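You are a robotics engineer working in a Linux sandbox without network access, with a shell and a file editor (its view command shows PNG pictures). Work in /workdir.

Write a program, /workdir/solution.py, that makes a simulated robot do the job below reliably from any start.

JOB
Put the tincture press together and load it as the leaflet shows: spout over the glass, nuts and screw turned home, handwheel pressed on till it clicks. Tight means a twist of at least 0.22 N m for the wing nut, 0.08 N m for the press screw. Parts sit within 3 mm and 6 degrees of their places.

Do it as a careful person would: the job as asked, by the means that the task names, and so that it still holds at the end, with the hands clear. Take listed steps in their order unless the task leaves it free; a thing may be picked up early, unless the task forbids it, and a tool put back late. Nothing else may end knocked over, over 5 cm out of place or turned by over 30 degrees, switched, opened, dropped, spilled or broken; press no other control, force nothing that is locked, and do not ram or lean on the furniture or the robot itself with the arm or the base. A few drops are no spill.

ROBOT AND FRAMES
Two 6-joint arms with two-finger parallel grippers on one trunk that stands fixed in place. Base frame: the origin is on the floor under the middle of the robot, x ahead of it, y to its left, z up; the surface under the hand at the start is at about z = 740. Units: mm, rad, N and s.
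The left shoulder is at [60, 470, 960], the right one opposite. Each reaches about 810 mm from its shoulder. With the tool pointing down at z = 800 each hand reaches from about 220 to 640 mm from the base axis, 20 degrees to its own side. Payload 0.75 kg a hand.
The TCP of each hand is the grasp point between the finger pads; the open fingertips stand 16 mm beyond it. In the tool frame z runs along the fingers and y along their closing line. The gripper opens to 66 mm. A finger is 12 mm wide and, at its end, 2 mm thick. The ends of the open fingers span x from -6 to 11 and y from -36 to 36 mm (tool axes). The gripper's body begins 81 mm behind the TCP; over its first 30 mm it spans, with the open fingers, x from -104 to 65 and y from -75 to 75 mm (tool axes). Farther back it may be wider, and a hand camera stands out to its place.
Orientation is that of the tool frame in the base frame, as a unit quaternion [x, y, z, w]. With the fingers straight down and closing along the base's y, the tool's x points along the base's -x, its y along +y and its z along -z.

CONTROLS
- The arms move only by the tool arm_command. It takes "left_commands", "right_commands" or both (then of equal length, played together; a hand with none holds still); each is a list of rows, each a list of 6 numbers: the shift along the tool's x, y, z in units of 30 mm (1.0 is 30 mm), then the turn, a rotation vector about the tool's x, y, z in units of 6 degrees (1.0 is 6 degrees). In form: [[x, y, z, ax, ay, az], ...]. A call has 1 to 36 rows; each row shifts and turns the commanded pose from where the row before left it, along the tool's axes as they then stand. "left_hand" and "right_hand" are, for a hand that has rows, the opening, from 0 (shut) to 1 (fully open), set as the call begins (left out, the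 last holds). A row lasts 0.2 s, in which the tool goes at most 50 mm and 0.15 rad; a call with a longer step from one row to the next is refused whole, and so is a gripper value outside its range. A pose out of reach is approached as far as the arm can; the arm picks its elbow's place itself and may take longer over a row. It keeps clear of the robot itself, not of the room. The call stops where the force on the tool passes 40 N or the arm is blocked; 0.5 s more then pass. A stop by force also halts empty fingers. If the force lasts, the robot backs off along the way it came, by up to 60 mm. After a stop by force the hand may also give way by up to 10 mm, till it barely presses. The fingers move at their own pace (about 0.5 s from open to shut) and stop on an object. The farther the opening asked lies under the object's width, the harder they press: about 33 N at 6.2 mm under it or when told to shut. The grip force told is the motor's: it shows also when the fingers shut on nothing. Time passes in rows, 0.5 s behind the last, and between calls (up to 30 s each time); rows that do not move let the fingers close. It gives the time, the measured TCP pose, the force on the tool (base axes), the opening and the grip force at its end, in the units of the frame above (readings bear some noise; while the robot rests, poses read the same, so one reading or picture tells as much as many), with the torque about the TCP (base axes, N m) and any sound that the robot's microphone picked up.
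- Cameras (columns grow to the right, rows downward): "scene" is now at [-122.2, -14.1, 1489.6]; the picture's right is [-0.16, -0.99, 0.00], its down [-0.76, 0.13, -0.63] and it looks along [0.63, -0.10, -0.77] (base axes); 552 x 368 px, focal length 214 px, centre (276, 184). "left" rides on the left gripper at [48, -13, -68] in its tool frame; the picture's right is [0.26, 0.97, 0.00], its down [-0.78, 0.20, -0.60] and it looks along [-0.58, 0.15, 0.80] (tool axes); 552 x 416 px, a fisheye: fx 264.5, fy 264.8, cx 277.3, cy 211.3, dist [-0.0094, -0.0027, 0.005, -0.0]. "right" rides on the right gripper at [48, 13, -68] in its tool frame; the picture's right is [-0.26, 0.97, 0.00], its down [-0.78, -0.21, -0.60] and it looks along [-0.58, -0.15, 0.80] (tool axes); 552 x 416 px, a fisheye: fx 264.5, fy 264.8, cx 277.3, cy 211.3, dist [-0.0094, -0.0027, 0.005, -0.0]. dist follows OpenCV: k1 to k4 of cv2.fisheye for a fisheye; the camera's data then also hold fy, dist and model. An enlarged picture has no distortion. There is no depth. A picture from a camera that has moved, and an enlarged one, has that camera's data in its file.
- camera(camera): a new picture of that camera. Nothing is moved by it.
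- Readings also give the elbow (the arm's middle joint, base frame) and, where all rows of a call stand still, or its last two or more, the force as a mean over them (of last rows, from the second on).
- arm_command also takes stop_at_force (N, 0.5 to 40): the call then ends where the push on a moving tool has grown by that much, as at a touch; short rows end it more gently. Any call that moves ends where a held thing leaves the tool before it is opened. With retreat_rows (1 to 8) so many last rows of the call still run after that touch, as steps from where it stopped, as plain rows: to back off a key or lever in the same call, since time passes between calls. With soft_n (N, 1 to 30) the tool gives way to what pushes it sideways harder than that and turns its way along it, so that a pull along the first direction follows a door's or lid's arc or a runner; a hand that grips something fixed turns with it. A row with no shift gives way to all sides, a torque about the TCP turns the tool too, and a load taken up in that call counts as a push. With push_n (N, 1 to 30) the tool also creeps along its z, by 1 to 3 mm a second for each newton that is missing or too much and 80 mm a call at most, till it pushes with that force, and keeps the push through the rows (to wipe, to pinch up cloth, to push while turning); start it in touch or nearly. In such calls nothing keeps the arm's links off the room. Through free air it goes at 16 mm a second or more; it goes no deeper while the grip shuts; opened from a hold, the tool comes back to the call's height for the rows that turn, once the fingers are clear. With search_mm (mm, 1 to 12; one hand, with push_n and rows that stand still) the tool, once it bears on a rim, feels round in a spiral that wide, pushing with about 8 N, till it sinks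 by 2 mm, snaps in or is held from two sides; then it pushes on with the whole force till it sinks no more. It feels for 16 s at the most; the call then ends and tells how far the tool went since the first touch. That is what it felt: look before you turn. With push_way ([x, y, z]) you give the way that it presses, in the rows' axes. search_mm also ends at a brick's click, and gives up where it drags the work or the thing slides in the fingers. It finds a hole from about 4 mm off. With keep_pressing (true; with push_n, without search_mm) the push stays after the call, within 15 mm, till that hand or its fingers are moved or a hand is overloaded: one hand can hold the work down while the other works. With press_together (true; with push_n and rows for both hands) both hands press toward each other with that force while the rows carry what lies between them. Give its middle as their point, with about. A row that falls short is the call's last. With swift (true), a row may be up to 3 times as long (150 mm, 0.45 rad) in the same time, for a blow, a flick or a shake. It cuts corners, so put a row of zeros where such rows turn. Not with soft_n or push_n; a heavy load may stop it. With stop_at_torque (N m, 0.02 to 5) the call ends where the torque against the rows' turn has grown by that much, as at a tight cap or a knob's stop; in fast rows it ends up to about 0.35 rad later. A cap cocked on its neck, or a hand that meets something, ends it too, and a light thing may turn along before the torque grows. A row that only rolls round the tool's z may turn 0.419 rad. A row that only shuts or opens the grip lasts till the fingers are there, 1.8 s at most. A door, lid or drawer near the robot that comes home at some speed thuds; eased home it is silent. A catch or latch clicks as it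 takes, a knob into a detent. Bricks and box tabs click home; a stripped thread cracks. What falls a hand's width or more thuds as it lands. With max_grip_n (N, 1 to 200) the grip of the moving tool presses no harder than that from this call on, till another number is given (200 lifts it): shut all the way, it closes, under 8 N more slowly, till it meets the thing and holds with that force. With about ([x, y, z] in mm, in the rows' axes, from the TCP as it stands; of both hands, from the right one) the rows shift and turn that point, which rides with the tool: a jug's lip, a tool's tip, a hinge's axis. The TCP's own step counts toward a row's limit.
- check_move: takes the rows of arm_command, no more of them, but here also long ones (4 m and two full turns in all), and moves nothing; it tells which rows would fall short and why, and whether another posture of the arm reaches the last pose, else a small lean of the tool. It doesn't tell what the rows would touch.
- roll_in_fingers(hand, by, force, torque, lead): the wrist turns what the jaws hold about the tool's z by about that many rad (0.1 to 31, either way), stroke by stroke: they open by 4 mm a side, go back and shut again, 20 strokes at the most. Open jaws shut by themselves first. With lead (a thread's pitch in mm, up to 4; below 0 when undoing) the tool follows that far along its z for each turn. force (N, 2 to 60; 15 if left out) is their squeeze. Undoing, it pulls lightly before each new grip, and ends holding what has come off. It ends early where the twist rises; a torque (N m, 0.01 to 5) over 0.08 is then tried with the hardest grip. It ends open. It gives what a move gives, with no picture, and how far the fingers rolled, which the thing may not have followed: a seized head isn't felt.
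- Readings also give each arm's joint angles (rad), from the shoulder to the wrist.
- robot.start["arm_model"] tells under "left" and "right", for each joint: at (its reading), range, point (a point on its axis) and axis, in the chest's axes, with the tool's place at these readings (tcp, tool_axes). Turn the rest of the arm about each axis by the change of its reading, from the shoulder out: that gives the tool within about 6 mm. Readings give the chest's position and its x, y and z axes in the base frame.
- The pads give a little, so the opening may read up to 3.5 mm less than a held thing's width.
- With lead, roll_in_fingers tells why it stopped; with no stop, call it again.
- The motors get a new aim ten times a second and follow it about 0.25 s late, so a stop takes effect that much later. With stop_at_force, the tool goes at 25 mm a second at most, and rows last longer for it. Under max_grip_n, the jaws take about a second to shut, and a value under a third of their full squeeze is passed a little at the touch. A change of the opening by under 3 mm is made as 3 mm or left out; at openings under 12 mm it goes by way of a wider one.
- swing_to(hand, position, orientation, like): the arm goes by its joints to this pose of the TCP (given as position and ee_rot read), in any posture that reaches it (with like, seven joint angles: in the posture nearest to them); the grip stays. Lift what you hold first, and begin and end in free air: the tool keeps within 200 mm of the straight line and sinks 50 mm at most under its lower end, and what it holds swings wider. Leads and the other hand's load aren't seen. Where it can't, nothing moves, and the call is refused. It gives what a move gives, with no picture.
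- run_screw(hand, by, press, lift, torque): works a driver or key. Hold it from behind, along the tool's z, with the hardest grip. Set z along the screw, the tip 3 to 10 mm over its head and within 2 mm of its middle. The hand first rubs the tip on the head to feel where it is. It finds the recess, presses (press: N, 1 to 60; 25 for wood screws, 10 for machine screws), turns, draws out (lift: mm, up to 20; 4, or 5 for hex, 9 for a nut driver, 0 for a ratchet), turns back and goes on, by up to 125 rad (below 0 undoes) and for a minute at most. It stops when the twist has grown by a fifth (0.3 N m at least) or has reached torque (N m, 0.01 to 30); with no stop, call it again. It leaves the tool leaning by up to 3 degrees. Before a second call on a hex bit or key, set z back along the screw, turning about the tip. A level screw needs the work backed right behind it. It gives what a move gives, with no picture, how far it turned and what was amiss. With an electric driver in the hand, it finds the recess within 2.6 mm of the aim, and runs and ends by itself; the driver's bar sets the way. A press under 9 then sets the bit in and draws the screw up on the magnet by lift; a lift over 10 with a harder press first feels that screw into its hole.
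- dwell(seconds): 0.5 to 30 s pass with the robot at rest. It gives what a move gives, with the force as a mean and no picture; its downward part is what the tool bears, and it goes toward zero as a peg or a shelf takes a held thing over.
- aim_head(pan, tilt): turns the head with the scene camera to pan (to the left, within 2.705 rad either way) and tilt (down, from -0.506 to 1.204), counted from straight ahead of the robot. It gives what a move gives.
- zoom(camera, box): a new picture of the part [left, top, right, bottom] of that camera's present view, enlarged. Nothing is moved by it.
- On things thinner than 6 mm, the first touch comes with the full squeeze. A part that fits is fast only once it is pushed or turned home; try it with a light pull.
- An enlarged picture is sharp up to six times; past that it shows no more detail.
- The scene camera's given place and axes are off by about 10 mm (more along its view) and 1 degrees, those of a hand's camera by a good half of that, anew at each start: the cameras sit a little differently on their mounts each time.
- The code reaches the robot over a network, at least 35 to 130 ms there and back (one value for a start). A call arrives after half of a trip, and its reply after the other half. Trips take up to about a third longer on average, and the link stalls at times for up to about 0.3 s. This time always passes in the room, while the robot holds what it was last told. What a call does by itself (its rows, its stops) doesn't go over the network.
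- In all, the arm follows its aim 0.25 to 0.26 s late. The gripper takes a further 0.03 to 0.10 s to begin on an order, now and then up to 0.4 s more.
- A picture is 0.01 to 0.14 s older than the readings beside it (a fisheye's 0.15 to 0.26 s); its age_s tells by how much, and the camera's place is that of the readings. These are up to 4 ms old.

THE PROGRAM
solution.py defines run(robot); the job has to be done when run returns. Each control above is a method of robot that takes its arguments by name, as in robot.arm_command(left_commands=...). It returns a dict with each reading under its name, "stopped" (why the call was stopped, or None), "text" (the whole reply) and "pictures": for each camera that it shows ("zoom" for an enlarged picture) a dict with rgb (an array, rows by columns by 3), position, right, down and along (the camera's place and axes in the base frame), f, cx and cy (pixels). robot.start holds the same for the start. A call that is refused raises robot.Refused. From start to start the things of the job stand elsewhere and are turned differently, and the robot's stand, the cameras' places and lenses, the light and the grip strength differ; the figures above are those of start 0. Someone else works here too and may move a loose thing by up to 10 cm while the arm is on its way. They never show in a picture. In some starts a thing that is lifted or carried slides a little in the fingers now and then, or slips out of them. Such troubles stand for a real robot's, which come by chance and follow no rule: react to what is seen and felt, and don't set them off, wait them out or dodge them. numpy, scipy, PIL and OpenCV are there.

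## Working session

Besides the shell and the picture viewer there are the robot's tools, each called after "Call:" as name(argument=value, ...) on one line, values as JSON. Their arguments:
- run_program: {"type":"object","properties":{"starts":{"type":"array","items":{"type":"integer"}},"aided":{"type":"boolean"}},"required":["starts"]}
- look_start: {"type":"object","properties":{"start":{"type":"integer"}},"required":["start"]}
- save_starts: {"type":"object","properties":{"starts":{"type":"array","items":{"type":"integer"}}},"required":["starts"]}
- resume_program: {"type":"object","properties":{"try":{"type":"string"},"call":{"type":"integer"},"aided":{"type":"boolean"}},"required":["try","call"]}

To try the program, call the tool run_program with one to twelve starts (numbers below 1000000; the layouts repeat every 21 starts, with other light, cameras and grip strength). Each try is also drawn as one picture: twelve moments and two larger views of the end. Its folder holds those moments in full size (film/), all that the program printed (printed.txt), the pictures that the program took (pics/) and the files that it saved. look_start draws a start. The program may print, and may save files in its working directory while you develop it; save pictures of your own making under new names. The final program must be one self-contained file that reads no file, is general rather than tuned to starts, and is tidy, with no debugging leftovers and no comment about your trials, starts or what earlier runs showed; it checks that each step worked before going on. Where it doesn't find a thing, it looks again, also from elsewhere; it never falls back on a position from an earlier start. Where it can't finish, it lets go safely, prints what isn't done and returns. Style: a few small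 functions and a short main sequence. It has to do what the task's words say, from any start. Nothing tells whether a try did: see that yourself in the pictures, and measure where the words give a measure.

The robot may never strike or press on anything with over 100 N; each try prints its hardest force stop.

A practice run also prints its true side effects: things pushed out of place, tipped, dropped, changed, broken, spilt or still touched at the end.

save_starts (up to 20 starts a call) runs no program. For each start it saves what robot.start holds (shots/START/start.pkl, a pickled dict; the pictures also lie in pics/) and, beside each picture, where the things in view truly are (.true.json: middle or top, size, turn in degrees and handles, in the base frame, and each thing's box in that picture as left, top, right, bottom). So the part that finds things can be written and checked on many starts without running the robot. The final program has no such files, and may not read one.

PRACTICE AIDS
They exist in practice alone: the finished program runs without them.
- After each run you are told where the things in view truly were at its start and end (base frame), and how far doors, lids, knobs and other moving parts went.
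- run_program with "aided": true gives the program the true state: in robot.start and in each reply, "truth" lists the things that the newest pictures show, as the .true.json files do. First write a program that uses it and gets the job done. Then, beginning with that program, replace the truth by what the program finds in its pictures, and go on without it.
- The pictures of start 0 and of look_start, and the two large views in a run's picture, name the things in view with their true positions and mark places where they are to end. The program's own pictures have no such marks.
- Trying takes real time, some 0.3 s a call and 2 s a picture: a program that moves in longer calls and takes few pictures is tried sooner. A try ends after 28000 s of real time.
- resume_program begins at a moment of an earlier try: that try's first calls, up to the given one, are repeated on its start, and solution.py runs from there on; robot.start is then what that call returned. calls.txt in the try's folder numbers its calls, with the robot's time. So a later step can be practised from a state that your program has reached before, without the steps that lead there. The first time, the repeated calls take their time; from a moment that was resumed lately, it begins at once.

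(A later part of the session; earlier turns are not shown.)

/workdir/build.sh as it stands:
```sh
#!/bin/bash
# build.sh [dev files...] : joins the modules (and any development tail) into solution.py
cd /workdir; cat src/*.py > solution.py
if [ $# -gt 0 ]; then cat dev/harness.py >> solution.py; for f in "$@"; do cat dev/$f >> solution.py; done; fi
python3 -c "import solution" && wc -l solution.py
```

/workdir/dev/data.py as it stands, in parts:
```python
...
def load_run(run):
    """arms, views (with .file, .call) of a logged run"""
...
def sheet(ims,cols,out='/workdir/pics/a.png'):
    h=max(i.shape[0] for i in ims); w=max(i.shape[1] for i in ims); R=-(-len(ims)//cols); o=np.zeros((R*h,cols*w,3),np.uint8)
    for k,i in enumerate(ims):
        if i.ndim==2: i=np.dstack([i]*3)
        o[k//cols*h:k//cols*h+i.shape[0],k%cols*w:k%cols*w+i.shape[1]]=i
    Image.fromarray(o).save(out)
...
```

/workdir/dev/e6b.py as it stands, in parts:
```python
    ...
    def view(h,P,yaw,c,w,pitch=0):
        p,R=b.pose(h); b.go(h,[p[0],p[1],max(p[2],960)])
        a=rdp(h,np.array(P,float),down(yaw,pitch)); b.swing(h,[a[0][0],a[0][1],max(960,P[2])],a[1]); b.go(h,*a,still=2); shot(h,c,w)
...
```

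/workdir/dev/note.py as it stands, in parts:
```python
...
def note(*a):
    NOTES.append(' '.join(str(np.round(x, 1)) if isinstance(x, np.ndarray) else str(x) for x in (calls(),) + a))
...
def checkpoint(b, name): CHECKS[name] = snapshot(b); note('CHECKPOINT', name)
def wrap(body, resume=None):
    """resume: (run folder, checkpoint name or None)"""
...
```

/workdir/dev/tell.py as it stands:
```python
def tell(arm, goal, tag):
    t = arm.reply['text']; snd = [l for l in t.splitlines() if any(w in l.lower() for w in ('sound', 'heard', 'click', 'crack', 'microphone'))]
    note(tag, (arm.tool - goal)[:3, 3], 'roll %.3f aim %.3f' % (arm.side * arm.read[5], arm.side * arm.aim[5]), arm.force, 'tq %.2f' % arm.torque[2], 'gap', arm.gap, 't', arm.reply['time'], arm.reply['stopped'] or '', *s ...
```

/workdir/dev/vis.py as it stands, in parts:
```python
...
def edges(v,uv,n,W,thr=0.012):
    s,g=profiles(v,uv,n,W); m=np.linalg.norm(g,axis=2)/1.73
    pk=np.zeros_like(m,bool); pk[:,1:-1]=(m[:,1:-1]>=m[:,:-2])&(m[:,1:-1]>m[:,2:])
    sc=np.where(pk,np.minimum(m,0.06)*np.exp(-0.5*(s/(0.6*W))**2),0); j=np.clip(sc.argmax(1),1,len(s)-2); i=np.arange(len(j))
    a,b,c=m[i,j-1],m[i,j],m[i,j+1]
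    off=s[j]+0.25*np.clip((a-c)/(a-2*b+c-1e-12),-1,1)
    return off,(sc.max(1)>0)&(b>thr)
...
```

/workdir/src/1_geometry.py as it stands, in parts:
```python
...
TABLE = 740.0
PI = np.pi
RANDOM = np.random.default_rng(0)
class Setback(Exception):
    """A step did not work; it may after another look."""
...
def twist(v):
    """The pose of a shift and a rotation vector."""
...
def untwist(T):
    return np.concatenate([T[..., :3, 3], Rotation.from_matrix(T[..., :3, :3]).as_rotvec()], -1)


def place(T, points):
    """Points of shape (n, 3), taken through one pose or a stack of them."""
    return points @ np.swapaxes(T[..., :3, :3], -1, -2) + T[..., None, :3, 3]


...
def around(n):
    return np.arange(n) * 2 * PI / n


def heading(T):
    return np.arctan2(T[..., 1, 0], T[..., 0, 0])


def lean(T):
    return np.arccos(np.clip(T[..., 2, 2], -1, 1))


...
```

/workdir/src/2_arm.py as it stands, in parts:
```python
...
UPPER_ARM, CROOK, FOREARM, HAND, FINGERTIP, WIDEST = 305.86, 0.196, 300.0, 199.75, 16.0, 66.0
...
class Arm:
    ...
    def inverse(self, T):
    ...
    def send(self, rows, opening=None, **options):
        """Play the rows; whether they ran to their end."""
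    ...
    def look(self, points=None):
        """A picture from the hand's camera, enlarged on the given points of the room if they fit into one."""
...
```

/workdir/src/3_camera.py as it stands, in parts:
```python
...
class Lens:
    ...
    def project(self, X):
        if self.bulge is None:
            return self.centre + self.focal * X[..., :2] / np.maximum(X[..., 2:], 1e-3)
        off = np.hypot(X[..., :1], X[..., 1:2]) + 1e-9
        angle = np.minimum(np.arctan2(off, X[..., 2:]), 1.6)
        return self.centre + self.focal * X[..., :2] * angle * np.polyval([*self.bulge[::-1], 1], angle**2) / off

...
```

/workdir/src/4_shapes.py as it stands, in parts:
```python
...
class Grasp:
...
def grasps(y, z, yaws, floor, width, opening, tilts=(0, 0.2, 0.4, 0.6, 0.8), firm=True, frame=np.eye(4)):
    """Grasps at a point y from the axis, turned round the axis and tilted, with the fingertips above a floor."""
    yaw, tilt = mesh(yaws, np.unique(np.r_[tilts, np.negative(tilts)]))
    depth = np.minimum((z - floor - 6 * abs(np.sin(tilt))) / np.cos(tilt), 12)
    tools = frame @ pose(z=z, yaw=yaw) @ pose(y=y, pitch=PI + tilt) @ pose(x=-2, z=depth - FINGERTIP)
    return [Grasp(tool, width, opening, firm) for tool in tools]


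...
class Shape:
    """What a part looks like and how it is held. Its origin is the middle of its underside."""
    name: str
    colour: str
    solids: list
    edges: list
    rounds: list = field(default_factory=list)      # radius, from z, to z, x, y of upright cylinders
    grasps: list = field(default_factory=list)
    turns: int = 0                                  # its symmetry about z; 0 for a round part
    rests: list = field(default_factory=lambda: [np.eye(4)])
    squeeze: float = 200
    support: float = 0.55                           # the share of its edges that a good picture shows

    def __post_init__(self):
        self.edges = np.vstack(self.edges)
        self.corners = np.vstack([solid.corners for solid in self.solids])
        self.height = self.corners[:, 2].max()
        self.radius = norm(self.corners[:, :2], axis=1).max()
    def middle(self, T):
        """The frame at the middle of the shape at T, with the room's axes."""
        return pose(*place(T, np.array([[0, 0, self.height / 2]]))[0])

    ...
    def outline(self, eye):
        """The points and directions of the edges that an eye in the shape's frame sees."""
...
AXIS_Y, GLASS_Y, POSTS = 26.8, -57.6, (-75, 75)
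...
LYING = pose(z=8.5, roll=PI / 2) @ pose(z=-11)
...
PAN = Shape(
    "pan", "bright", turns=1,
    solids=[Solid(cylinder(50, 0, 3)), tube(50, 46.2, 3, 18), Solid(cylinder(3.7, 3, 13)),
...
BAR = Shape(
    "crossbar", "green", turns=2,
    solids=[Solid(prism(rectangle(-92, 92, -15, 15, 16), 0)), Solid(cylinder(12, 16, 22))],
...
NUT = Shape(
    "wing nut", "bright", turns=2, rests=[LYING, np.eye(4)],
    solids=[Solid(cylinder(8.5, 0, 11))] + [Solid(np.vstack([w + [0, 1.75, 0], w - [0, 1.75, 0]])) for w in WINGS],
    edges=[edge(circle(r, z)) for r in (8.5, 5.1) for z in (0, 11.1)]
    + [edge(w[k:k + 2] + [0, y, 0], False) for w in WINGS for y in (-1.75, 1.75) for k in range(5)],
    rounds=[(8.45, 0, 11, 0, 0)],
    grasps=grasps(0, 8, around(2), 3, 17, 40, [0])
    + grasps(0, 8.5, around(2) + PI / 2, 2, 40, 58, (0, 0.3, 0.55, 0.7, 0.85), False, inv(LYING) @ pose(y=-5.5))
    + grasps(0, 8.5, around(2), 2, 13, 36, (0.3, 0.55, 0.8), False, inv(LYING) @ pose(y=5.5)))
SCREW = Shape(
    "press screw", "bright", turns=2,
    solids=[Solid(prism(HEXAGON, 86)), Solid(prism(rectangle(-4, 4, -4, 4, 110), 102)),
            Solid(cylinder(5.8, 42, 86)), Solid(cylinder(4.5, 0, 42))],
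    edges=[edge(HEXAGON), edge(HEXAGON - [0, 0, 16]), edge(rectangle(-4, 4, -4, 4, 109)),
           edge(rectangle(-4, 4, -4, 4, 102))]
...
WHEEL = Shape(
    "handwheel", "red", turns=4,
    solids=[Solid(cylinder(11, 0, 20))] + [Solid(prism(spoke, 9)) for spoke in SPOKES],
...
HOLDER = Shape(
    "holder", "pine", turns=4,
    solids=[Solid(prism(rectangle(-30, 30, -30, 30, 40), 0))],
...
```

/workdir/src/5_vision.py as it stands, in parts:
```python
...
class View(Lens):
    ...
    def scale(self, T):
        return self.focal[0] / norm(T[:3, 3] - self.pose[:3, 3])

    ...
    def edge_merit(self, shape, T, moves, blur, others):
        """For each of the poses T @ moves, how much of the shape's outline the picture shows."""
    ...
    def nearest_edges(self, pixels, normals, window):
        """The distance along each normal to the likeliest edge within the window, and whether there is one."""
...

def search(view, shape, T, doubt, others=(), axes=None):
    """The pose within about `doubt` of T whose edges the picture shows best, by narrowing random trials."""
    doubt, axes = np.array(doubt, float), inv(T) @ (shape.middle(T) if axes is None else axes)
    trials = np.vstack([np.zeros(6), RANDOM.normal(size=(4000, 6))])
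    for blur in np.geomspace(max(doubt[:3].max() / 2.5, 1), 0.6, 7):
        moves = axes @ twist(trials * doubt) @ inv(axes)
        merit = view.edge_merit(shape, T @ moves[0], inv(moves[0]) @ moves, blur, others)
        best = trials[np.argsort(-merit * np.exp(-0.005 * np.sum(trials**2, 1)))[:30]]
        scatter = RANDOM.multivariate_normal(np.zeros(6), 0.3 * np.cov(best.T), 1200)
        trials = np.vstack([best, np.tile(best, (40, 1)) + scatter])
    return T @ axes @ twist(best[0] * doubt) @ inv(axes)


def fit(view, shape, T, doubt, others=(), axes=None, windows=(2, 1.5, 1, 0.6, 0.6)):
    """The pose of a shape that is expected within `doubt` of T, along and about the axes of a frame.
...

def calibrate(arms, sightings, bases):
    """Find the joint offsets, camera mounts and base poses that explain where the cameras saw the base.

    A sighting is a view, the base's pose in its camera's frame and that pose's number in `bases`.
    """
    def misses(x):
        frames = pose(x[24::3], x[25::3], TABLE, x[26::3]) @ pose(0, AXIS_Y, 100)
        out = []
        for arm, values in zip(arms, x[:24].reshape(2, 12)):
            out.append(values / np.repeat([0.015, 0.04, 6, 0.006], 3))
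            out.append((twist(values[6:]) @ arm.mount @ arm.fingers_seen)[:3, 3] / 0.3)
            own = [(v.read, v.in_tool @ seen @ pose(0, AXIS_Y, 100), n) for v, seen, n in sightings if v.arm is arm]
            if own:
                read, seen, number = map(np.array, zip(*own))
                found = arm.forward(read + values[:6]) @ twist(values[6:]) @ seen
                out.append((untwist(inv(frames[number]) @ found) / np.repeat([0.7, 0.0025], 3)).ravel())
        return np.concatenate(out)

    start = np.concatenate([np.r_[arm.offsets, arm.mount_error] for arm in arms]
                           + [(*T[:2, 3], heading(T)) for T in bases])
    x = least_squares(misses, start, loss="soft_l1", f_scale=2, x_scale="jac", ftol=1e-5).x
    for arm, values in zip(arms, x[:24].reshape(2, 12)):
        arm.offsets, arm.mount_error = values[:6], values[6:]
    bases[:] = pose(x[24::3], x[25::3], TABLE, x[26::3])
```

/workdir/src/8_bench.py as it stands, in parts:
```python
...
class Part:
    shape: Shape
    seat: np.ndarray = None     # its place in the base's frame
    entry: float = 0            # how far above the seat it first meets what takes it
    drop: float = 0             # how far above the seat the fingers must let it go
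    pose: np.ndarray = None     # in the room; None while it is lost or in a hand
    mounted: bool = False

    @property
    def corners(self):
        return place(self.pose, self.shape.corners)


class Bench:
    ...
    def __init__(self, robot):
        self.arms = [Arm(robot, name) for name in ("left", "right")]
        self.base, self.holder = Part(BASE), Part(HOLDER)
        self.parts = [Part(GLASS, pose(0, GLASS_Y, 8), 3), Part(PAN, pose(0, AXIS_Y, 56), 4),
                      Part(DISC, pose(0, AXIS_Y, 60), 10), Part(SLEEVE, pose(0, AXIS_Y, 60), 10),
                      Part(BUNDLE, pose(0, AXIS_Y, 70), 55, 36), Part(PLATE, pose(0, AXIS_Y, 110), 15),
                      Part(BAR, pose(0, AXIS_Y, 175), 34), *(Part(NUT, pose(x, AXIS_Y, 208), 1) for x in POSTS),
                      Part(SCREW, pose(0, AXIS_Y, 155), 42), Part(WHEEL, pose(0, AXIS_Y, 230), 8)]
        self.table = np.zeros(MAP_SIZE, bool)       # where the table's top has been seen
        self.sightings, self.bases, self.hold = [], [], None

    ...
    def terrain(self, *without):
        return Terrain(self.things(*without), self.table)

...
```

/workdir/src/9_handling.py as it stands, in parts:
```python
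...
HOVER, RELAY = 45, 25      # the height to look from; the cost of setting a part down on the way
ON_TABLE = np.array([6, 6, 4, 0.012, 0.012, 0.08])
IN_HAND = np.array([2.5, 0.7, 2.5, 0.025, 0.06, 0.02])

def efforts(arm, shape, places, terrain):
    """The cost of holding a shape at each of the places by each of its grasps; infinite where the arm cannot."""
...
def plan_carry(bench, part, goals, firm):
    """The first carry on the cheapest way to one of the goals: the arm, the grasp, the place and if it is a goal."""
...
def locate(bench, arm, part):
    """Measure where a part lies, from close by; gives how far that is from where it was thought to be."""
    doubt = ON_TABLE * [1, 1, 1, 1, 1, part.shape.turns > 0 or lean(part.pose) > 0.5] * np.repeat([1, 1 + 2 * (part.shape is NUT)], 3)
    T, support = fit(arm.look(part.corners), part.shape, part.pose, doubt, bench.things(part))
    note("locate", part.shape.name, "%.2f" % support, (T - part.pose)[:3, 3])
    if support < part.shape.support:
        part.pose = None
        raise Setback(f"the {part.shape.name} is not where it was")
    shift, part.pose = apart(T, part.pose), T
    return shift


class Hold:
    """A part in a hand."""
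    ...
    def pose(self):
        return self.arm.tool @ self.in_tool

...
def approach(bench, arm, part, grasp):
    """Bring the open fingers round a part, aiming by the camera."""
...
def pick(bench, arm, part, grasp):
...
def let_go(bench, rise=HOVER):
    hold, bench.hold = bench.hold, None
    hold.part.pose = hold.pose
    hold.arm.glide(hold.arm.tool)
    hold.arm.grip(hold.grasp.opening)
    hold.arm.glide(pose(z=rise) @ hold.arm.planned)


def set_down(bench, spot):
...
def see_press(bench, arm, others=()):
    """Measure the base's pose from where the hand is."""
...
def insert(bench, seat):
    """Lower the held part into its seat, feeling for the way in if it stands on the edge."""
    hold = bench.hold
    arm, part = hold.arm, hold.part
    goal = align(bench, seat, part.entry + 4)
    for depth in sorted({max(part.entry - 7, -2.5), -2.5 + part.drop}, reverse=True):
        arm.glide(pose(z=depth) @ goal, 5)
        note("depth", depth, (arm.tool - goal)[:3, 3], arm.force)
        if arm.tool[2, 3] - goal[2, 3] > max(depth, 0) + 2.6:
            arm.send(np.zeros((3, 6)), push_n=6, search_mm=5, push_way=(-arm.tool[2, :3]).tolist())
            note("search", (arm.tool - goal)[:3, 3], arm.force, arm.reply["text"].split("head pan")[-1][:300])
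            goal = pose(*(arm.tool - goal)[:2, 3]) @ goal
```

```bash
cd /workdir && cat runs/022*/notes.txt | grep -v CHECK | cut -c1-220
```

```text
379 z 8.344445381009564
380 open [-3.   0.4  3.9] roll 2.724 aim 2.722 [1.3 0.3 2.2] tq 0.05 gap 51.8 t 790.3 
382 centred [-0.6  0.3  9.4] roll 2.712 aim 2.707 [3.3 0.7 2.6] tq -0.08 gap 51.8 t 793.2 
383 back [-1.6  0.4  7.8] roll -0.426 aim -0.435 [ 1.4 -0.2  1.5] tq -0.07 gap 51.8 t 796.6 
384 turn 0 [-0.5  0.3  7.2] roll 2.704 aim 2.707 [1.7 0.4 1.4] tq 0.13 gap 15.8 t 801.0 
385 back [-1.6 -0.   6.6] roll -0.426 aim -0.435 [1.3 1.4 0.9] tq -0.07 gap 51.8 t 804.6 
386 turn 1 [-0.5  0.5  6. ] roll 2.702 aim 2.707 [1.9 0.1 0.1] tq 0.10 gap 15.8 t 809.0 
387 back [-1.8  0.5  5.7] roll -0.428 aim -0.435 [0.3 0.5 0.8] tq -0.05 gap 51.8 t 812.5 
388 turn 2 [0.2 0.6 5. ] roll 2.702 aim 2.707 [ 0.2 -0.3 -0.2] tq 0.12 gap 15.8 t 816.9 
389 back [-1.4  0.3  4.7] roll -0.428 aim -0.435 [ 2.  -0.1  1.6] tq -0.09 gap 51.8 t 820.5 
390 turn 3 [-0.8  0.6  4.2] roll 2.704 aim 2.707 [-1.4  0.9 -0.8] tq 0.12 gap 15.8 t 824.9 
391 back [-2.8  0.6  4.2] roll -0.421 aim -0.435 [0.9 1.  0.1] tq -0.09 gap 51.8 t 828.5 
392 turn 4 [-0.4  0.5  3.6] roll 2.704 aim 2.707 [ 3.7 -0.4  0.7] tq 0.10 gap 15.8 t 833.1 
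393 back [-2.5  1.2  3. ] roll -0.429 aim -0.435 [-0.2  1.3  0.9] tq -0.09 gap 51.8 t 836.7 
394 turn 5 [0.4 0.4 2.3] roll 2.709 aim 2.707 [ 0.6 -0.3 -0.8] tq 0.11 gap 15.8 t 841.3 
395 back [-2.6  0.5  2.4] roll -0.431 aim -0.435 [ 0.6 -0.4  0.6] tq -0.09 gap 51.8 t 844.9 
396 turn 6 [0.1 0.6 1.4] roll 2.705 aim 2.707 [ 4.1 -1.6  0.1] tq 0.05 gap 15.8 t 849.6 
397 back [-1.8  0.2  1.4] roll -0.431 aim -0.435 [-2.3  1.5 -0.1] tq -0.02 gap 51.8 t 853.1 
398 turn 7 [-0.5  0.7  0.8] roll 2.698 aim 2.707 [ 3.2 -0.7  0.3] tq 0.17 gap 15.8 t 857.7 
399 back [-2.2  0.3  0.8] roll -0.426 aim -0.435 [2.5 0.2 1.5] tq -0.04 gap 51.8 t 861.3 
400 turn 8 [0.2 0.3 0.5] roll 2.704 aim 2.707 [ 5.2 -1.1  0.3] tq 0.08 gap 15.8 t 865.7 
401 back [-2.8  0.5 -0.1] roll -0.422 aim -0.435 [-0.2  1.1  0.4] tq -0.08 gap 51.8 t 869.3 
402 turn 9 [ 1.   0.2 -0.1] roll 2.707 aim 2.707 [ 5.8 -1.2  0.3] tq 0.10 gap 14.9 t 873.7 
403 back [-2.4 -0.4 -0.6] roll -0.426 aim -0.435 [ 2.9 -1.3  1. ] tq -0.08 gap 51.8 t 877.3 
404 turn 10 [-0.6  2.5 -0.6] roll 1.332 aim 1.334 [0.3 0.9 0.6] tq -0.11 gap 14.9 t 880.8 stopped in row 11 (left hand): the torque grew by the amount asked; the commanded pose is now the measured one
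404 , tilt: [0.543, 0.887]
stopped in row 11 (left hand): the torque grew by the amount asked; the commanded pose is now the measured one
405 more [-0.7  2.2 -0.6] roll 1.349 aim 1.374 [ 0.7 -1.   1.8] tq 0.28 gap 14.9 t 882.1 
406 more [-0.9  1.8 -0.6] roll 1.386 aim 1.414 [-0.3 -0.2  1.5] tq 0.35 gap 15.2 t 883.5 
407 more [-0.9  1.8 -0.6] roll 1.421 aim 1.454 [ 2.8 -3.   3.7] tq 0.40 gap 15.2 t 884.9 
408 more [-0.8  1.8 -0.9] roll 1.463 aim 1.494 [ 3.2 -1.9  2.8] tq 0.45 gap 15.2 t 886.3 
409 more [-0.6  2.2 -0.9] roll 1.503 aim 1.534 [ 0.7 -1.6  1. ] tq 0.56 gap 15.5 t 887.7 
410 more [-0.9  1.6 -0.9] roll 1.538 aim 1.574 [ 0.3 -1.4 -1.3] tq 0.55 gap 15.5 t 889.0 
411 more [-0.8  1.8 -0.9] roll 1.571 aim 1.614 [ 0.2 -2.1 -0.7] tq 0.56 gap 15.5 t 890.4 
412 more [-0.9  1.8 -0.6] roll 1.613 aim 1.654 [ 0.5 -1.1 -3.2] tq 0.64 gap 15.8 t 891.8 
413 more [-0.9  1.8 -0.6] roll 1.653 aim 1.694 [-2.2 -1.2 -3.2] tq 0.62 gap 15.8 t 893.2 
414 more [-0.5  1.6 -0.6] roll 1.693 aim 1.734 [-0.9 -0.5 -1.6] tq 0.62 gap 16.1 t 894.6 
415 more [-1.   1.6 -0.6] roll 1.731 aim 1.774 [-2.3  0.6  0.7] tq 0.71 gap 16.1 t 896.0 
416 more [-0.6  1.5 -0.6] roll 1.777 aim 1.814 [ 2.4 -3.6  1.7] tq 0.74 gap 16.1 t 897.3 
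```

```bash
cd /workdir && cat > src/9t_threads.py <<'E'


# ---------------------------------------------------------------- turning and pressing

def upright_grasp(bench, part):
    """The arm and the grasp that put the wrist's last axis on the part's own, with room to roll both ways."""
    options = []
    for arm in bench.arms:
        for grasp, cost in zip(part.shape.grasps, efforts(arm, part.shape, part.pose[None], bench.terrain(part))[0]):
            if grasp.firm and grasp.tool[2, 2] < -0.999:
                tool = pose(*-grasp.tool[:2, 3]) @ grasp.tool
                roll = arm.side * arm.inverse(part.pose @ tool)[5]
                options.append((cost + 20 * abs(roll + 0.3), arm, Grasp(tool, grasp.width, 52)))
    cost, arm, grasp = min(options, key=lambda option: option[0])
    if not np.isfinite(cost):
        raise Setback(f"no hand can turn the {part.shape.name}")
    return arm, grasp


def tighten(arm, twist_wanted):
    """Turn on in small steps; whether the wrist's reading reached the wanted twist."""
    for _ in range(30):
        arm.send(np.vstack([arm.roll(0.035), np.zeros((2, 6))]))
        tell(arm, np.eye(4), "more")
        if arm.torque[2] >= twist_wanted:
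            return True
    return False


def turn_home(bench, part):
    """Turn a part down its thread in half turns, following its lead, until it is tight."""
    arm, grasp = upright_grasp(bench, part)
    approach(bench, arm, part, grasp)
    to_go = (part.pose - bench.base.pose @ part.seat)[2, 3]
    note("to go", to_go)
    for stroke in range(int(2 * part.drop / part.pitch) + 8):
        checkpoint(bench, "%s%d" % (part.shape.name, stroke))
        angle = max(2 - arm.side * arm.plan[5], 0.1)
        depth = np.clip(angle / (2 * PI) * part.pitch + (stroke == 0), 0, max(to_go, 0))
        share, to_go = np.linspace(0, 1, 9), to_go - depth
        rows = arm.rows(arm.inverse(arm.planned @ pose(z=share * depth, yaw=share * angle)), turn=0.14)
        stopped = not arm.send(np.vstack([np.zeros(6), rows]), 0, stop_at_torque=part.twist / 2)
        tell(arm, bench.base.pose @ part.seat @ grasp.tool, "turn %d" % stroke)
        if stopped: checkpoint(bench, "%s stop" % part.shape.name)
        if stopped and tighten(arm, part.twist):
            bench.hold = Hold(arm, part, grasp)
            bench.hold.in_tool = inv(grasp.tool)
            return let_go(bench)
        arm.send(np.vstack([np.zeros(6), arm.roll(-PI)]), grasp.opening)
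    raise Setback(f"the {part.shape.name} does not come tight")
E
python3 - <<'E'
f='/workdir/src/8_bench.py'; s=open(f).read()
s=s.replace('''    pose: np.ndarray = None     # in''','''    pitch: float = 0            # of its thread
    twist: float = 0            # the wrist's reading, friction included, at which it is surely tight
    pose: np.ndarray = None     # in''')
s=s.replace('''*(Part(NUT, pose(x, AXIS_Y, 208), 1) for x in POSTS),
                      Part(SCREW, pose(0, AXIS_Y, 155), 42), Part''','''
                      *(Part(NUT, pose(x, AXIS_Y, 191), 18, 8, 1.25, 0.5) for x in POSTS),
                      Part(SCREW, pose(0, AXIS_Y, 135), 62, 20, 3, 0.3), Part''')
open(f,'w').write(s)
f='/workdir/src/4_shapes.py'; s=open(f).read()
s=s.replace('grasps(0, 8, around(2), 3, 17, 40, [0])','grasps(0, 8, around(2), 3.5, 17, 40, [0])'); open(f,'w').write(s)
f='/workdir/src/9_handling.py'; s=open(f).read()
s=s.replace('sorted({max(part.entry - 7, -2.5), -2.5 + part.drop}, reverse=True)','sorted({max(part.entry - 7, part.drop - 2.5), part.drop - 2.5}, reverse=True)').replace('max(depth, 0) + 2.6','max(depth, part.drop) + 2.6'); open(f,'w').write(s)
E
cat > dev/x7.py <<'E'
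def bring(b, part):
    for attempt in range(4):
        seats = part.seat @ pose(yaw=around(24))
        arm, grasp, spot, final = plan_carry(b, part, b.base.pose @ pose(z=part.drop) @ seats, True)
        pick(b, arm, part, grasp)
        if final: break
        set_down(b, spot)
    checkpoint(b, part.shape.name + ' held')
    insert(b, pose(z=-part.drop) @ inv(b.base.pose) @ spot); checkpoint(b, part.shape.name + ' in'); let_go(b)
    see_press(b, arm); locate(b, arm, part); part.mounted = True
    note('SEATED', untwist(inv(b.base.pose @ part.seat) @ part.pose) * DEG); checkpoint(b, part.shape.name + ' seated')
def body(b, robot):
    hold = b.hold; hold.in_tool = inv(hold.arm.tool) @ b.base.pose @ pose(-75, AXIS_Y, 191, np.radians(91)); hold.grasp.opening = 52
    let_go(b); b.parts[7].mounted = True
    for part in b.parts[8:10]:
        bring(b, part); turn_home(b, part)
        arm = b.arms[0]; see_press(b, arm); locate(b, arm, part); note('HOME', untwist(inv(b.base.pose @ part.seat) @ part.pose) * DEG); checkpoint(b, part.shape.name + ' home')
run = wrap(body, ('022_start14', None))
E
./build.sh note.py aid.py tell.py x7.py
```

```text
1170 solution.py
```

Call:
resume_program(try="022_start14", call=417, aided=true)

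```text
start 14: the program ran to its end; ended at 950 s after 23 calls; force stops 0; side effects: none; picture: runs/023_start14/film.png
truly, at the start (base frame, mm): tincture press base middle [447.0, 294.0, 844.0], turned -3.0 degrees; dram glass middle [274.0, 582.0, 762.0], turned 78.0 degrees; spouted drip pan middle [410.0, 493.0, 749.0], turned -85.0 degrees; grooved drain disc middle [290.0, 491.0, 745.0], turned 83.0 degrees; perforated sleeve middle [406.0, 671.0, 772.0], turned 128.0 degrees; muslin herb bundle middle [532.0, 534.0, 760.0], turned 94.0 degrees; black press plate middle [318.0, 24.0, 757.0], turned -85.0 degrees; green crossbar middle [543.0, 149.0, 751.0], turned 12.0 degrees; wing nut middle [479.0, -48.0, 748.0], turned 93.0 degrees; wing nut middle [431.0, -104.0, 748.0], turned 100.0 degrees; press screw middle [526.0, 35.0, 803.0], turned -89.0 degrees; red handwheel middle [266.0, 129.0, 750.0], turned 139.0 degrees; press screw holder middle [526.0, 35.0, 760.0], turned -89.0 degrees
truly, at the end (base frame, mm): tincture press base middle [447.0, 294.0, 844.0], turned -3.0 degrees; dram glass middle [443.0, 236.0, 770.0], turned -19.0 degrees; spouted drip pan middle [445.0, 303.0, 805.0], turned -13.0 degrees; perforated sleeve middle [450.0, 321.0, 832.0], turned -79.0 degrees; black press plate middle [450.0, 322.0, 867.0], turned -78.0 degrees; green crossbar middle [449.0, 319.0, 926.0], turned -3.0 degrees; wing nut middle [373.0, 324.0, 942.0], turned 88.0 degrees; wing nut middle [396.0, -93.0, 748.0], turned 169.0 degrees; press screw middle [526.0, 35.0, 803.0], turned -89.0 degrees; red handwheel middle [266.0, 129.0, 750.0], turned 139.0 degrees; press screw holder middle [526.0, 35.0, 760.0], turned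 -89.0 degrees
<run_path>.Setback: the wing nut is not where it was
real 31
```

```bash
cd /workdir && cat runs/023*/notes.txt | grep -v CHECK | cut -c1-170
```

```text
420 plan wing nut right [ 390.1 -100.8  748.5] cost 0+0+71 tilt 0.00
424 locate wing nut 0.84 [-4.4  1.9  2.2]
427 locate wing nut 0.86 [0.  0.1 0.1]
428 at [ 2.3  0.2 -0.9  0.2  0.2  0.1]
431 hand wing nut 0.94 gap 38.8 [-2.8  0.8  0.5  0.8 -0.4 -0.8]
434 hand wing nut 0.93 gap 38.8 [-2.7  0.8  0.4  1.  -0.5 -0.9]
436 down [-1.1  1.7  0.5]
440 locate wing nut 0.37 [ 0.7 -3.3 -0.9]
Traceback (most recent call last):
  File "solution.py", line 1122, in run
    try: body(b, LOG)
         ~~~~^^^^^^^^
  File "solution.py", line 1168, in body
    bring(b, part); turn_home(b, part)
    ~~~~~^^^^^^^^^
  File "solution.py", line 1159, in bring
    set_down(b, spot)
    ~~~~~~~~^^^^^^^^^
  File "solution.py", line 982, in set_down
    locate(bench, hold.arm, hold.part)
    ~~~~~~^^^^^^^^^^^^^^^^^^^^^^^^^^^^
  File "solution.py", line 903, in locate
    raise Setback(f"the {part.shape.name} is not where it was")
<run_path>.Setback: the wing nut is not where it was
```

```bash
cd /workdir/dev && cat > t14.py <<'E'
from data import *
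import sys
run=sys.argv[1]; n=int(sys.argv[2]); fs=sorted(glob.glob(f'/workdir/runs/{run}/pics/*.png'))[-n:]
sheet([cv2.resize(np.array(Image.open(f).convert('RGB')),None,fx=.6,fy=.6,interpolation=cv2.INTER_AREA) for f in fs],4); print([f.split('/')[-1] for f in fs])
E
python3 t14.py 023_start14 4
```

```text
['484_zoom.png', '488_zoom.png', '491_zoom.png', '497_zoom.png']
```

View /workdir/pics/a.png

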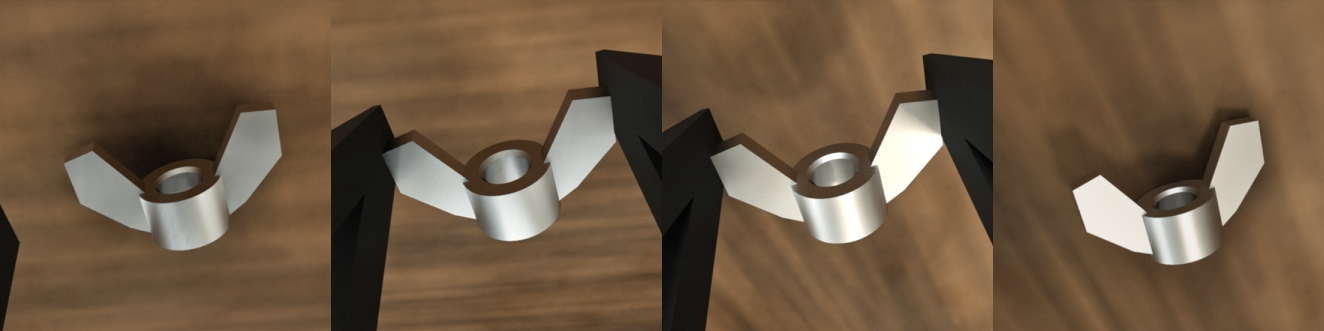

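```bash
cd /workdir && python3 - <<'E'
f='/workdir/src/4_shapes.py'; s=open(f).read()
s=s.replace('''"""The frame at the middle of the shape at T, with the room's axes."""
        return pose(*place(T, np.array([[0, 0, self.height / 2]]))[0])''','''"""The upright frame at the middle of the shape at T."""
        return pose(*place(T, np.array([[0, 0, self.height / 2]]))[0], heading(T))''')
s=s.replace('(0, 0.3, 0.55, 0.7, 0.85), False','(0.55, 0.7, 0.85), False').replace('(0.3, 0.55, 0.8), False','(0, 0.3, 0.55, 0.8), False')
open(f,'w').write(s)
f='/workdir/src/9_handling.py'; s=open(f).read()
s=s.replace('''ON_TABLE = np.array([6, 6, 4, 0.012, 0.012, 0.08])\n''','')
a=s.index('    doubt = ON_TABLE'); b=s.index('    T, support = fit(arm.look(part.corners)')
s=s[:a]+'''    rolls, turns = lean(part.pose) > 0.5, part.shape.turns > 0
    doubt = [6, 6, 4, 0.015, 0.015 + 0.18 * rolls, turns * min(4 / part.shape.radius, 0.2)]\n'''+s[b:]
open(f,'w').write(s)
f='/workdir/dev/x7.py'; s=open(f).read()
a=s.index('    hold = b.hold; hold.in_tool'); b=s.index('    for part in b.parts[8:10]')
s=s[:a]+'''    b.parts[8].pose = pose(396, -93, TABLE, np.radians(169)) @ LYING; locate(b, b.arms[1], b.parts[8]); note(b.parts[8].pose[2, :3] * 57)\n'''+s[b:]
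s=s.replace('022_start14','023_start14'); open(f,'w').write(s)
E
./build.sh note.py aid.py tell.py x7.py
```

```text
1169 solution.py
```

Call:
resume_program(try="023_start14", call=440, aided=true)

```text
start 14: the program ran to its end; ended at 1090 s after 67 calls; force stops 0; side effects: press nut1 is still touched; picture: runs/024_start14/film.png
truly, at the start (base frame, mm): tincture press base middle [447.0, 294.0, 844.0], turned -3.0 degrees; dram glass middle [274.0, 582.0, 762.0], turned 78.0 degrees; spouted drip pan middle [410.0, 493.0, 749.0], turned -85.0 degrees; grooved drain disc middle [290.0, 491.0, 745.0], turned 83.0 degrees; perforated sleeve middle [406.0, 671.0, 772.0], turned 128.0 degrees; muslin herb bundle middle [532.0, 534.0, 760.0], turned 94.0 degrees; black press plate middle [318.0, 24.0, 757.0], turned -85.0 degrees; green crossbar middle [543.0, 149.0, 751.0], turned 12.0 degrees; wing nut middle [479.0, -48.0, 748.0], turned 93.0 degrees; wing nut middle [431.0, -104.0, 748.0], turned 100.0 degrees; press screw middle [526.0, 35.0, 803.0], turned -89.0 degrees; red handwheel middle [266.0, 129.0, 750.0], turned 139.0 degrees; press screw holder middle [526.0, 35.0, 760.0], turned -89.0 degrees
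truly, at the end (base frame, mm): tincture press base middle [447.0, 294.0, 844.0], turned -3.0 degrees; dram glass middle [443.0, 236.0, 770.0], turned -19.0 degrees; spouted drip pan middle [445.0, 303.0, 805.0], turned -13.0 degrees; perforated sleeve middle [450.0, 321.0, 832.0], turned -79.0 degrees; black press plate middle [450.0, 322.0, 867.0], turned -78.0 degrees; green crossbar middle [449.0, 319.0, 926.0], turned -3.0 degrees; wing nut middle [373.0, 324.0, 942.0], turned 88.0 degrees; wing nut middle [397.0, -75.0, 792.0], turned -99.0 degrees; press screw middle [526.0, 35.0, 803.0], turned -89.0 degrees; red handwheel middle [266.0, 129.0, 750.0], turned 139.0 degrees; press screw holder middle [526.0, 35.0, 760.0], turned -89.0 degrees
<run_path>.Setback: the wing nut does not sit right in the hand
real 98
```

```bash
cd /workdir && cat runs/024*/notes.txt | grep -v CHECK | cut -c1-170
```

```text
441 locate wing nut 0.81 [-5.1  2.3  1.5]
441 [17.1 54.4 -0.3]
441 plan wing nut right [382.4 -99.5 748.5] cost 4+0+71 tilt 0.31
445 locate wing nut 0.80 [ 0.8 -0.8 -0.1]
450 locate wing nut 0.87 [ 0.5  0.5 -0.1]
451 at [-0.9  1.1 -0.2 -0.3 -0.4 -0.1]
454 hand wing nut 0.97 gap 10.8 [ 1.5  1.1 -1.7  0.3  0.1 -0.7]
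457 hand wing nut 0.96 gap 10.8 [ 1.6  1.1 -1.8  0.3  0.2 -0.7]
459 down [2.6 2.2 2.4]
463 locate wing nut 0.87 [ 1.  3. -0.]
463 plan wing nut right [385.5 -98.  748.5] cost 3+0+71 tilt 0.24
465 locate wing nut 0.84 [-0.1 -1.2  0.1]
467 locate wing nut 0.88 [ 0.2  0.2 -0.4]
468 at [-0.1 -0.9 -0.5 -0.3 -0.1  0.1]
471 hand wing nut 0.95 gap 10.8 [ 1.2  0.4  0.8 -0.1 -0.2  0.1]
473 hand wing nut 0.94 gap 10.8 [ 1.2  0.5  0.7 -0.2 -0.7 -0.2]
475 down [0.8 0.2 1.4]
479 locate wing nut 0.83 [2.2 3.  1.1]
479 plan wing nut right [407.  -73.6 748.5] cost 2+0+71 tilt 0.18
481 locate wing nut 0.88 [-1.1 -0.7 -0.2]
485 locate wing nut 0.89 [ 0.4  0.5 -0.3]
486 at [-1.4  1.6 -3.4  0.2 -0.4 -0.4]
489 hand wing nut 0.97 gap 10.5 [ 2.6  0.8  2.5  0.4  2.  -0.8]
491 hand wing nut 0.97 gap 10.5 [ 2.6  0.9  2.3  0.3  2.7 -0.8]
493 down [-0.8 -0.3  2.5]
497 locate wing nut 0.83 [-2.4  1.4 -0.3]
497 plan wing nut right [ 384.5 -115.6  748.5] cost 0+4+71 tilt 0.04
499 locate wing nut 0.91 [ 0.  -0.2 -0.5]
503 locate wing nut 0.75 [-0.3  0.4 -0.5]
504 at [ 2.5  2.1 -1.7 -0.5  0.5 -0.2]
507 hand wing nut 0.32 gap 11.8 [-0.7  0.8  4.5 -0.4  0.1  0.4]
Traceback (most recent call last):
  File "solution.py", line 1122, in run
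    try: body(b, LOG)
         ~~~~^^^^^^^^
  File "solution.py", line 1167, in body
    bring(b, part); turn_home(b, part)
    ~~~~~^^^^^^^^^
  File "solution.py", line 1157, in bring
    pick(b, arm, part, grasp)
    ~~~~^^^^^^^^^^^^^^^^^^^^^
  File "solution.py", line 961, in pick
    hold.check()
    ~~~~~~~~~~^^
  File "solution.py", line 933, in check
    raise Setback(f"the {self.shape.name} does not sit right in the hand")
<run_path>.Setback: the wing nut does not sit right in the hand
```

```bash
cd /workdir && python3 - <<'E'
f='/workdir/src/5_vision.py'; s=open(f).read()
a=s.index('def search('); b=s.index('def calibrate(')
s=s[:a]+'''def search(view, shape, T, modes, others):
    """The mix of the modes (rows of small moves) that best lays the shape on the picture's edges."""
    trials = np.vstack([np.zeros(len(modes)), RANDOM.normal(size=(4000, len(modes)))])
    for blur in np.geomspace(max(abs(modes[:3, :3]).max() / 2.5, 1), 0.6, 7):
        moves = twist(trials @ modes)
        merit = view.edge_merit(shape, T @ moves[0], inv(moves[0]) @ moves, blur, others)
        best = trials[np.argsort(-merit * np.exp(-0.005 * np.sum(trials**2, 1)))[:30]]
        scatter = RANDOM.multivariate_normal(np.zeros(len(modes)), 0.3 * np.cov(best.T), 1200)
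        trials = np.vstack([best, np.tile(best, (40, 1)) + scatter])
    return best[0]


def fit(view, shape, T, doubt, others=(), axes=None, windows=(2, 1.5, 1, 0.6, 0.6)):
    """The pose of a shape that is expected within `doubt` of T, along and about the axes of a frame.

    Gives the pose and the share of the visible edges that were found there.
    """
    axes = inv(T) @ (shape.middle(T) if axes is None else axes)
    modes = np.vstack([untwist(axes @ twist(1e-3 * np.diag(doubt)) @ inv(axes)) / 1e-3, [0, 0, 0, 0, 0, shape.spin]])
    mix, support = search(view, shape, T, modes, others), 0.0
    for window in windows:
        points, pixels, normals = view.outline(shape, T @ twist(mix @ modes), others)
        if len(points) < 8:
            return T, 0.0
        reach = max(window * view.scale(T), 2)
        offs, found = view.nearest_edges(pixels, normals, reach)
        moved = view.project(place(inv(view.pose) @ T @ twist((mix + 1e-3 * np.eye(len(mix))) @ modes), points))
        rates = np.sum((moved - pixels) * normals, -1) / 1e-3
        weights = found / (1 + (offs / (0.4 * reach)) ** 2) ** 2 / (0.7 * reach) ** 2
        mix = mix + np.linalg.solve(np.eye(len(mix)) + rates * weights @ rates.T, rates @ (weights * offs) - mix)
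        support = np.sum(found & (abs(offs) < 0.5 * reach)) / max(len(points), 25)
    return T @ twist(mix @ modes), support


'''+s[b:]
open(f,'w').write(s)
f='/workdir/src/4_shapes.py'; s=open(f).read()
s=s.replace('''    rests: list = field''','''    spin: float = 0                                 # how far it may have turned about z unnoticed
    rests: list = field''')
s=s.replace('"pan", "bright", turns=1,','"pan", "bright", turns=1, spin=0.08,').replace('"crossbar", "green", turns=2,','"crossbar", "green", turns=2, spin=0.05,')
s=s.replace('"wing nut", "bright", turns=2,','"wing nut", "bright", turns=2, spin=0.18,').replace('"press screw", "bright", turns=2,','"press screw", "bright", turns=2, spin=0.2,')
s=s.replace('"handwheel", "red", turns=4,','"handwheel", "red", turns=4, spin=0.12,').replace('"holder", "pine", turns=4,','"holder", "pine", turns=4, spin=0.08,')
s=s.replace('pose(x=-2, z=depth - FINGERTIP)','pose(x=-3.5, z=depth - FINGERTIP)')
s=s.replace('around(2) + PI / 2, 2, 40, 58, (0.55, 0.7, 0.85)','around(2) + PI / 2, 0, 40, 58, (0.7, 0.85)')
open(f,'w').write(s)
E
cat > dev/t15.py <<'E'
from data import *
arms,views,log=load_run('/workdir/runs/017_start14')
vs=[v for v in views if v.call in (75,79,83,91,103,111)]
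sheet([cv2.resize((255*v.rgb**.8).astype(np.uint8),None,fx=.8,fy=.8,interpolation=cv2.INTER_AREA) for v in vs],3); print([(v.call,v.file[-12:]) for v in vs])
E
cd dev && python3 t15.py
```

```text
[(75, '098_zoom.png'), (79, '102_zoom.png'), (83, '107_zoom.png'), (91, '116_zoom.png'), (103, '130_zoom.png'), (111, '138_zoom.png')]
```

View /workdir/pics/a.png

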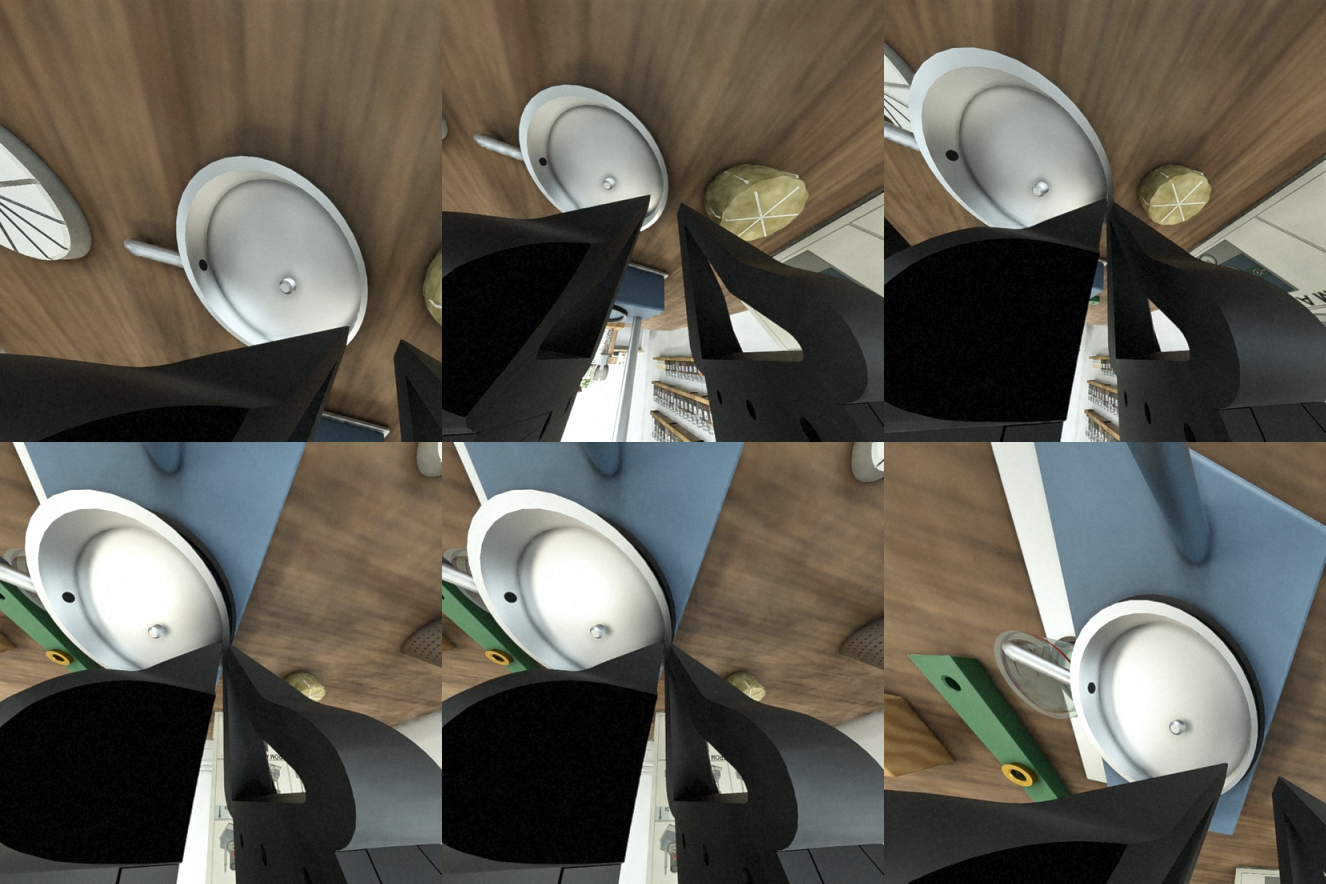

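```bash
cd /workdir && cat dev/t5.py dev/dims.py | head -90
```

```text
from data import *
from dims import refine
def observations(k,runs=[f'015_start{s}' for s in (14,1,6,3)]):
    sh=getattr(S,k); obs=[]
    for r in runs:
        run='/workdir/runs/'+r; arms,views,log=load_run(run); notes,cal,bases=pickle.load(open(run+'/notes.pkl','rb'))
        for a,(o,m) in zip(arms.values(),cal): a.offsets,a.mount_error=o,m
        V={v.call:v for v in views}
        for call,name,T0,e in notes:
            if norm(e[-1][:3])>10 or not(name==sh.name or (k=='HOLDER' and name=='press screw')): continue
            v=V[call]
            if k=='HOLDER' and name!='holder': T0=T0@pose(z=-8)
            d=np.array([6,6,3,.01,.01,0.05*(sh.turns>0)])
            if k=='NUT': d=np.array([6,3,6,.1,.1,.2])
            if k=='SCREW': d[3:5]=0.04
            T=search([v],sh,T0,d); T,sup=fit([v],sh,T,d,(2,1.5,1,.6,.6)); obs.append((v,T,sup,T0))
    return sh,obs
def crop(v,sh,T,size=300):
    uv=v.project(place(inv(v.pose)@T,sh.corners)); c=(uv.min(0)+uv.max(0))/2; h=np.ptp(uv,axis=0).max()/2+6; k=size/2/h
    im=cv2.warpAffine((255*v.rgb**.8).astype(np.uint8),np.array([[k,0,size/2-k*c[0]],[0,k,size/2-k*c[1]]]),(size,size),flags=cv2.INTER_CUBIC)
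    for u in v.outline(sh,T)[1]: cv2.circle(im,tuple(np.round(((u-c)*k+size/2)*16).astype(int).tolist()),14,(255,0,255) if sh.colour!='red' else (0,255,255),-1,cv2.LINE_AA,4)
    return im
if __name__=='__main__':
    ims=[]
    for k in sys.argv[1:]:
        sh,obs=observations(k); print(k,' '.join('%.2f/%+.1f'%(s,(T-T0)[2,3]) for v,T,s,T0 in obs))
        obs.sort(key=lambda o:-o[2]); ims+=[crop(v,sh,T) for v,T,s,_ in (obs*6)[:6]]
    sheet(ims,6)
from data import *
from scipy.spatial import cKDTree
def groups(sh):
    E=sh.edges; d=norm(np.diff(E[:,:3],axis=0),axis=1); turn=np.sum(E[1:,3:6]*E[:-1,3:6],1)
    al=np.sum(np.diff(E[:,:3],axis=0)*(E[1:,3:6]+E[:-1,3:6]),1)/(d*norm(E[1:,3:6]+E[:-1,3:6],axis=1)+1e-9)
    return np.r_[0,np.cumsum((turn<0.6)|(al<0.985)|(d>16))]
def refine(sh,obs,doubt,window=1.2,prior=1.0,hard=None,minpx=2.5):
    G=groups(sh); ng=G.max()+1; tree=cKDTree(np.c_[sh.edges[:,:3]]); nr=len(sh.rounds); N=2*ng+nr
    x=np.zeros(N); obs=[list(o) for o in obs]; cnt=np.zeros(ng+nr); hit=np.zeros(ng+nr)
    for it,w in enumerate([window,window,window*.7,window*.5,window*.5]):
        A=np.eye(N)/prior**2; b=-x/prior**2; cnt[:]=0; hit[:]=0; keep=[]
        for g in range(ng):
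            for k in (0,1):
                if hard and hard(sh.edges[G==g],k): A[2*g+k,2*g+k]+=1e6
        for o in obs:
            v,T=o[:2]; P,uv,n=v.outline(sh,T,o[2] if len(o)>2 else ())
            if len(P)<8: continue
            d,i=tree.query(P); D=np.zeros((len(P),N,3)); gid=G[i].copy()
            for j in range(len(P)):
                if d[j]<1e-6:
                    t=sh.edges[i[j],3:6]
                    if abs(t[2])<0.01: D[j,2*gid[j]]=np.cross(t,[0,0,1]); D[j,2*gid[j]+1]=[0,0,1]
                    elif abs(t[2])<0.99 or sh.name=='wing nut': D[j,2*gid[j]]=np.cross(t,[0,1,0]); D[j,2*gid[j]+1]=[0,1,0]
                    else: D[j,2*gid[j]]=[1,0,0]; D[j,2*gid[j]+1]=[0,1,0]
                else:
                    k=np.argmin([abs(norm(P[j,:2]-r[3:])-r[0])+100*(not r[1]<=P[j,2]<=r[2]) for r in sh.rounds]); r=sh.rounds[k]
                    D[j,2*ng+k,:2]=(P[j,:2]-r[3:])/r[0]; gid[j]=ng+k
            C=inv(v.pose)@T; P=P+np.einsum('jnk,n->jk',D,x); uv=v.project(place(C,P))
            g3=np.stack([np.sum((v.project(place(C,P+1e-3*e))-uv)*n,1)/1e-3 for e in np.eye(3)],1)
            J=np.einsum('jnk,jk->jn',D,g3); K=(np.sum((v.project(place(C@twist(1e-4*np.eye(6)),P))-uv)*n,-1)/1e-4).T
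            reach=max(w*v.scale(T),minpx); off,ok=v.nearest_edges(uv,n,reach); W=ok/(1+(off/(.4*reach))**2)**2/(0.5*reach)**2
            np.add.at(cnt,gid,1); np.add.at(hit,gid,ok&(abs(off)<.4*reach))
            KK=inv(K.T*W@K+np.diag(1/(np.array(doubt)+1e-6)**2)); JK=J.T*W@K
            A+=J.T*W@J-JK@KK@JK.T; b+=J.T@(W*off)-JK@KK@(K.T@(W*off)); keep.append((o,KK,JK,K.T@(W*off)))
        dx=np.linalg.solve(A,b); x+=dx
        for o,KK,JK,r in keep: o[1]=o[1]@twist(KK@(r-JK.T@dx))
    sd=np.sqrt(np.diag(inv(A)))
    for g in range(ng):
        E=sh.edges[G==g]; m=E[:,:3].mean(0)
        if cnt[g]>3: print('%2d mid(%.1f %.1f %.1f) r%.1f t(%.1f %.1f %.1f) far%d n%d hit%.2f  dn %+.2f(%.2f) dz %+.2f(%.2f)'%(g,*m,norm(E[:,:3]-m,axis=1).max(),*E[:,3:6].mean(0),E[0,6],cnt[g],hit[g]/cnt[g],x[2*g],sd[2*g],x[2*g+1],sd[2*g+1]))
    for k,r in enumerate(sh.rounds): print('round',r,'hit%.2f dr %+.2f(%.2f)'%(hit[ng+k]/max(cnt[ng+k],1),x[2*ng+k],sd[2*ng+k]))
    return obs
if __name__=='__main__':
    F=pickle.load(open('basefits.pkl','rb')); obs=[]
    for s in STARTS:
        arms,views,log=load_run(f'/workdir/runs/014_start{s}')
        obs+=[(v,F[s,v.call][0]) for v in views if F.get((s,v.call),(0,0))[1]>0.77]
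    def hard(E,k):
        m=E[:,:3].mean(0); return (m[2]>208 and k==1) or (k==0 and abs(m[2]-8)<1 and (abs(m[0])>99 or abs(m[1])>85))
    refine(BASE,obs,[5,5,5,.01,.01,.01],2.0,1.0,hard)
```

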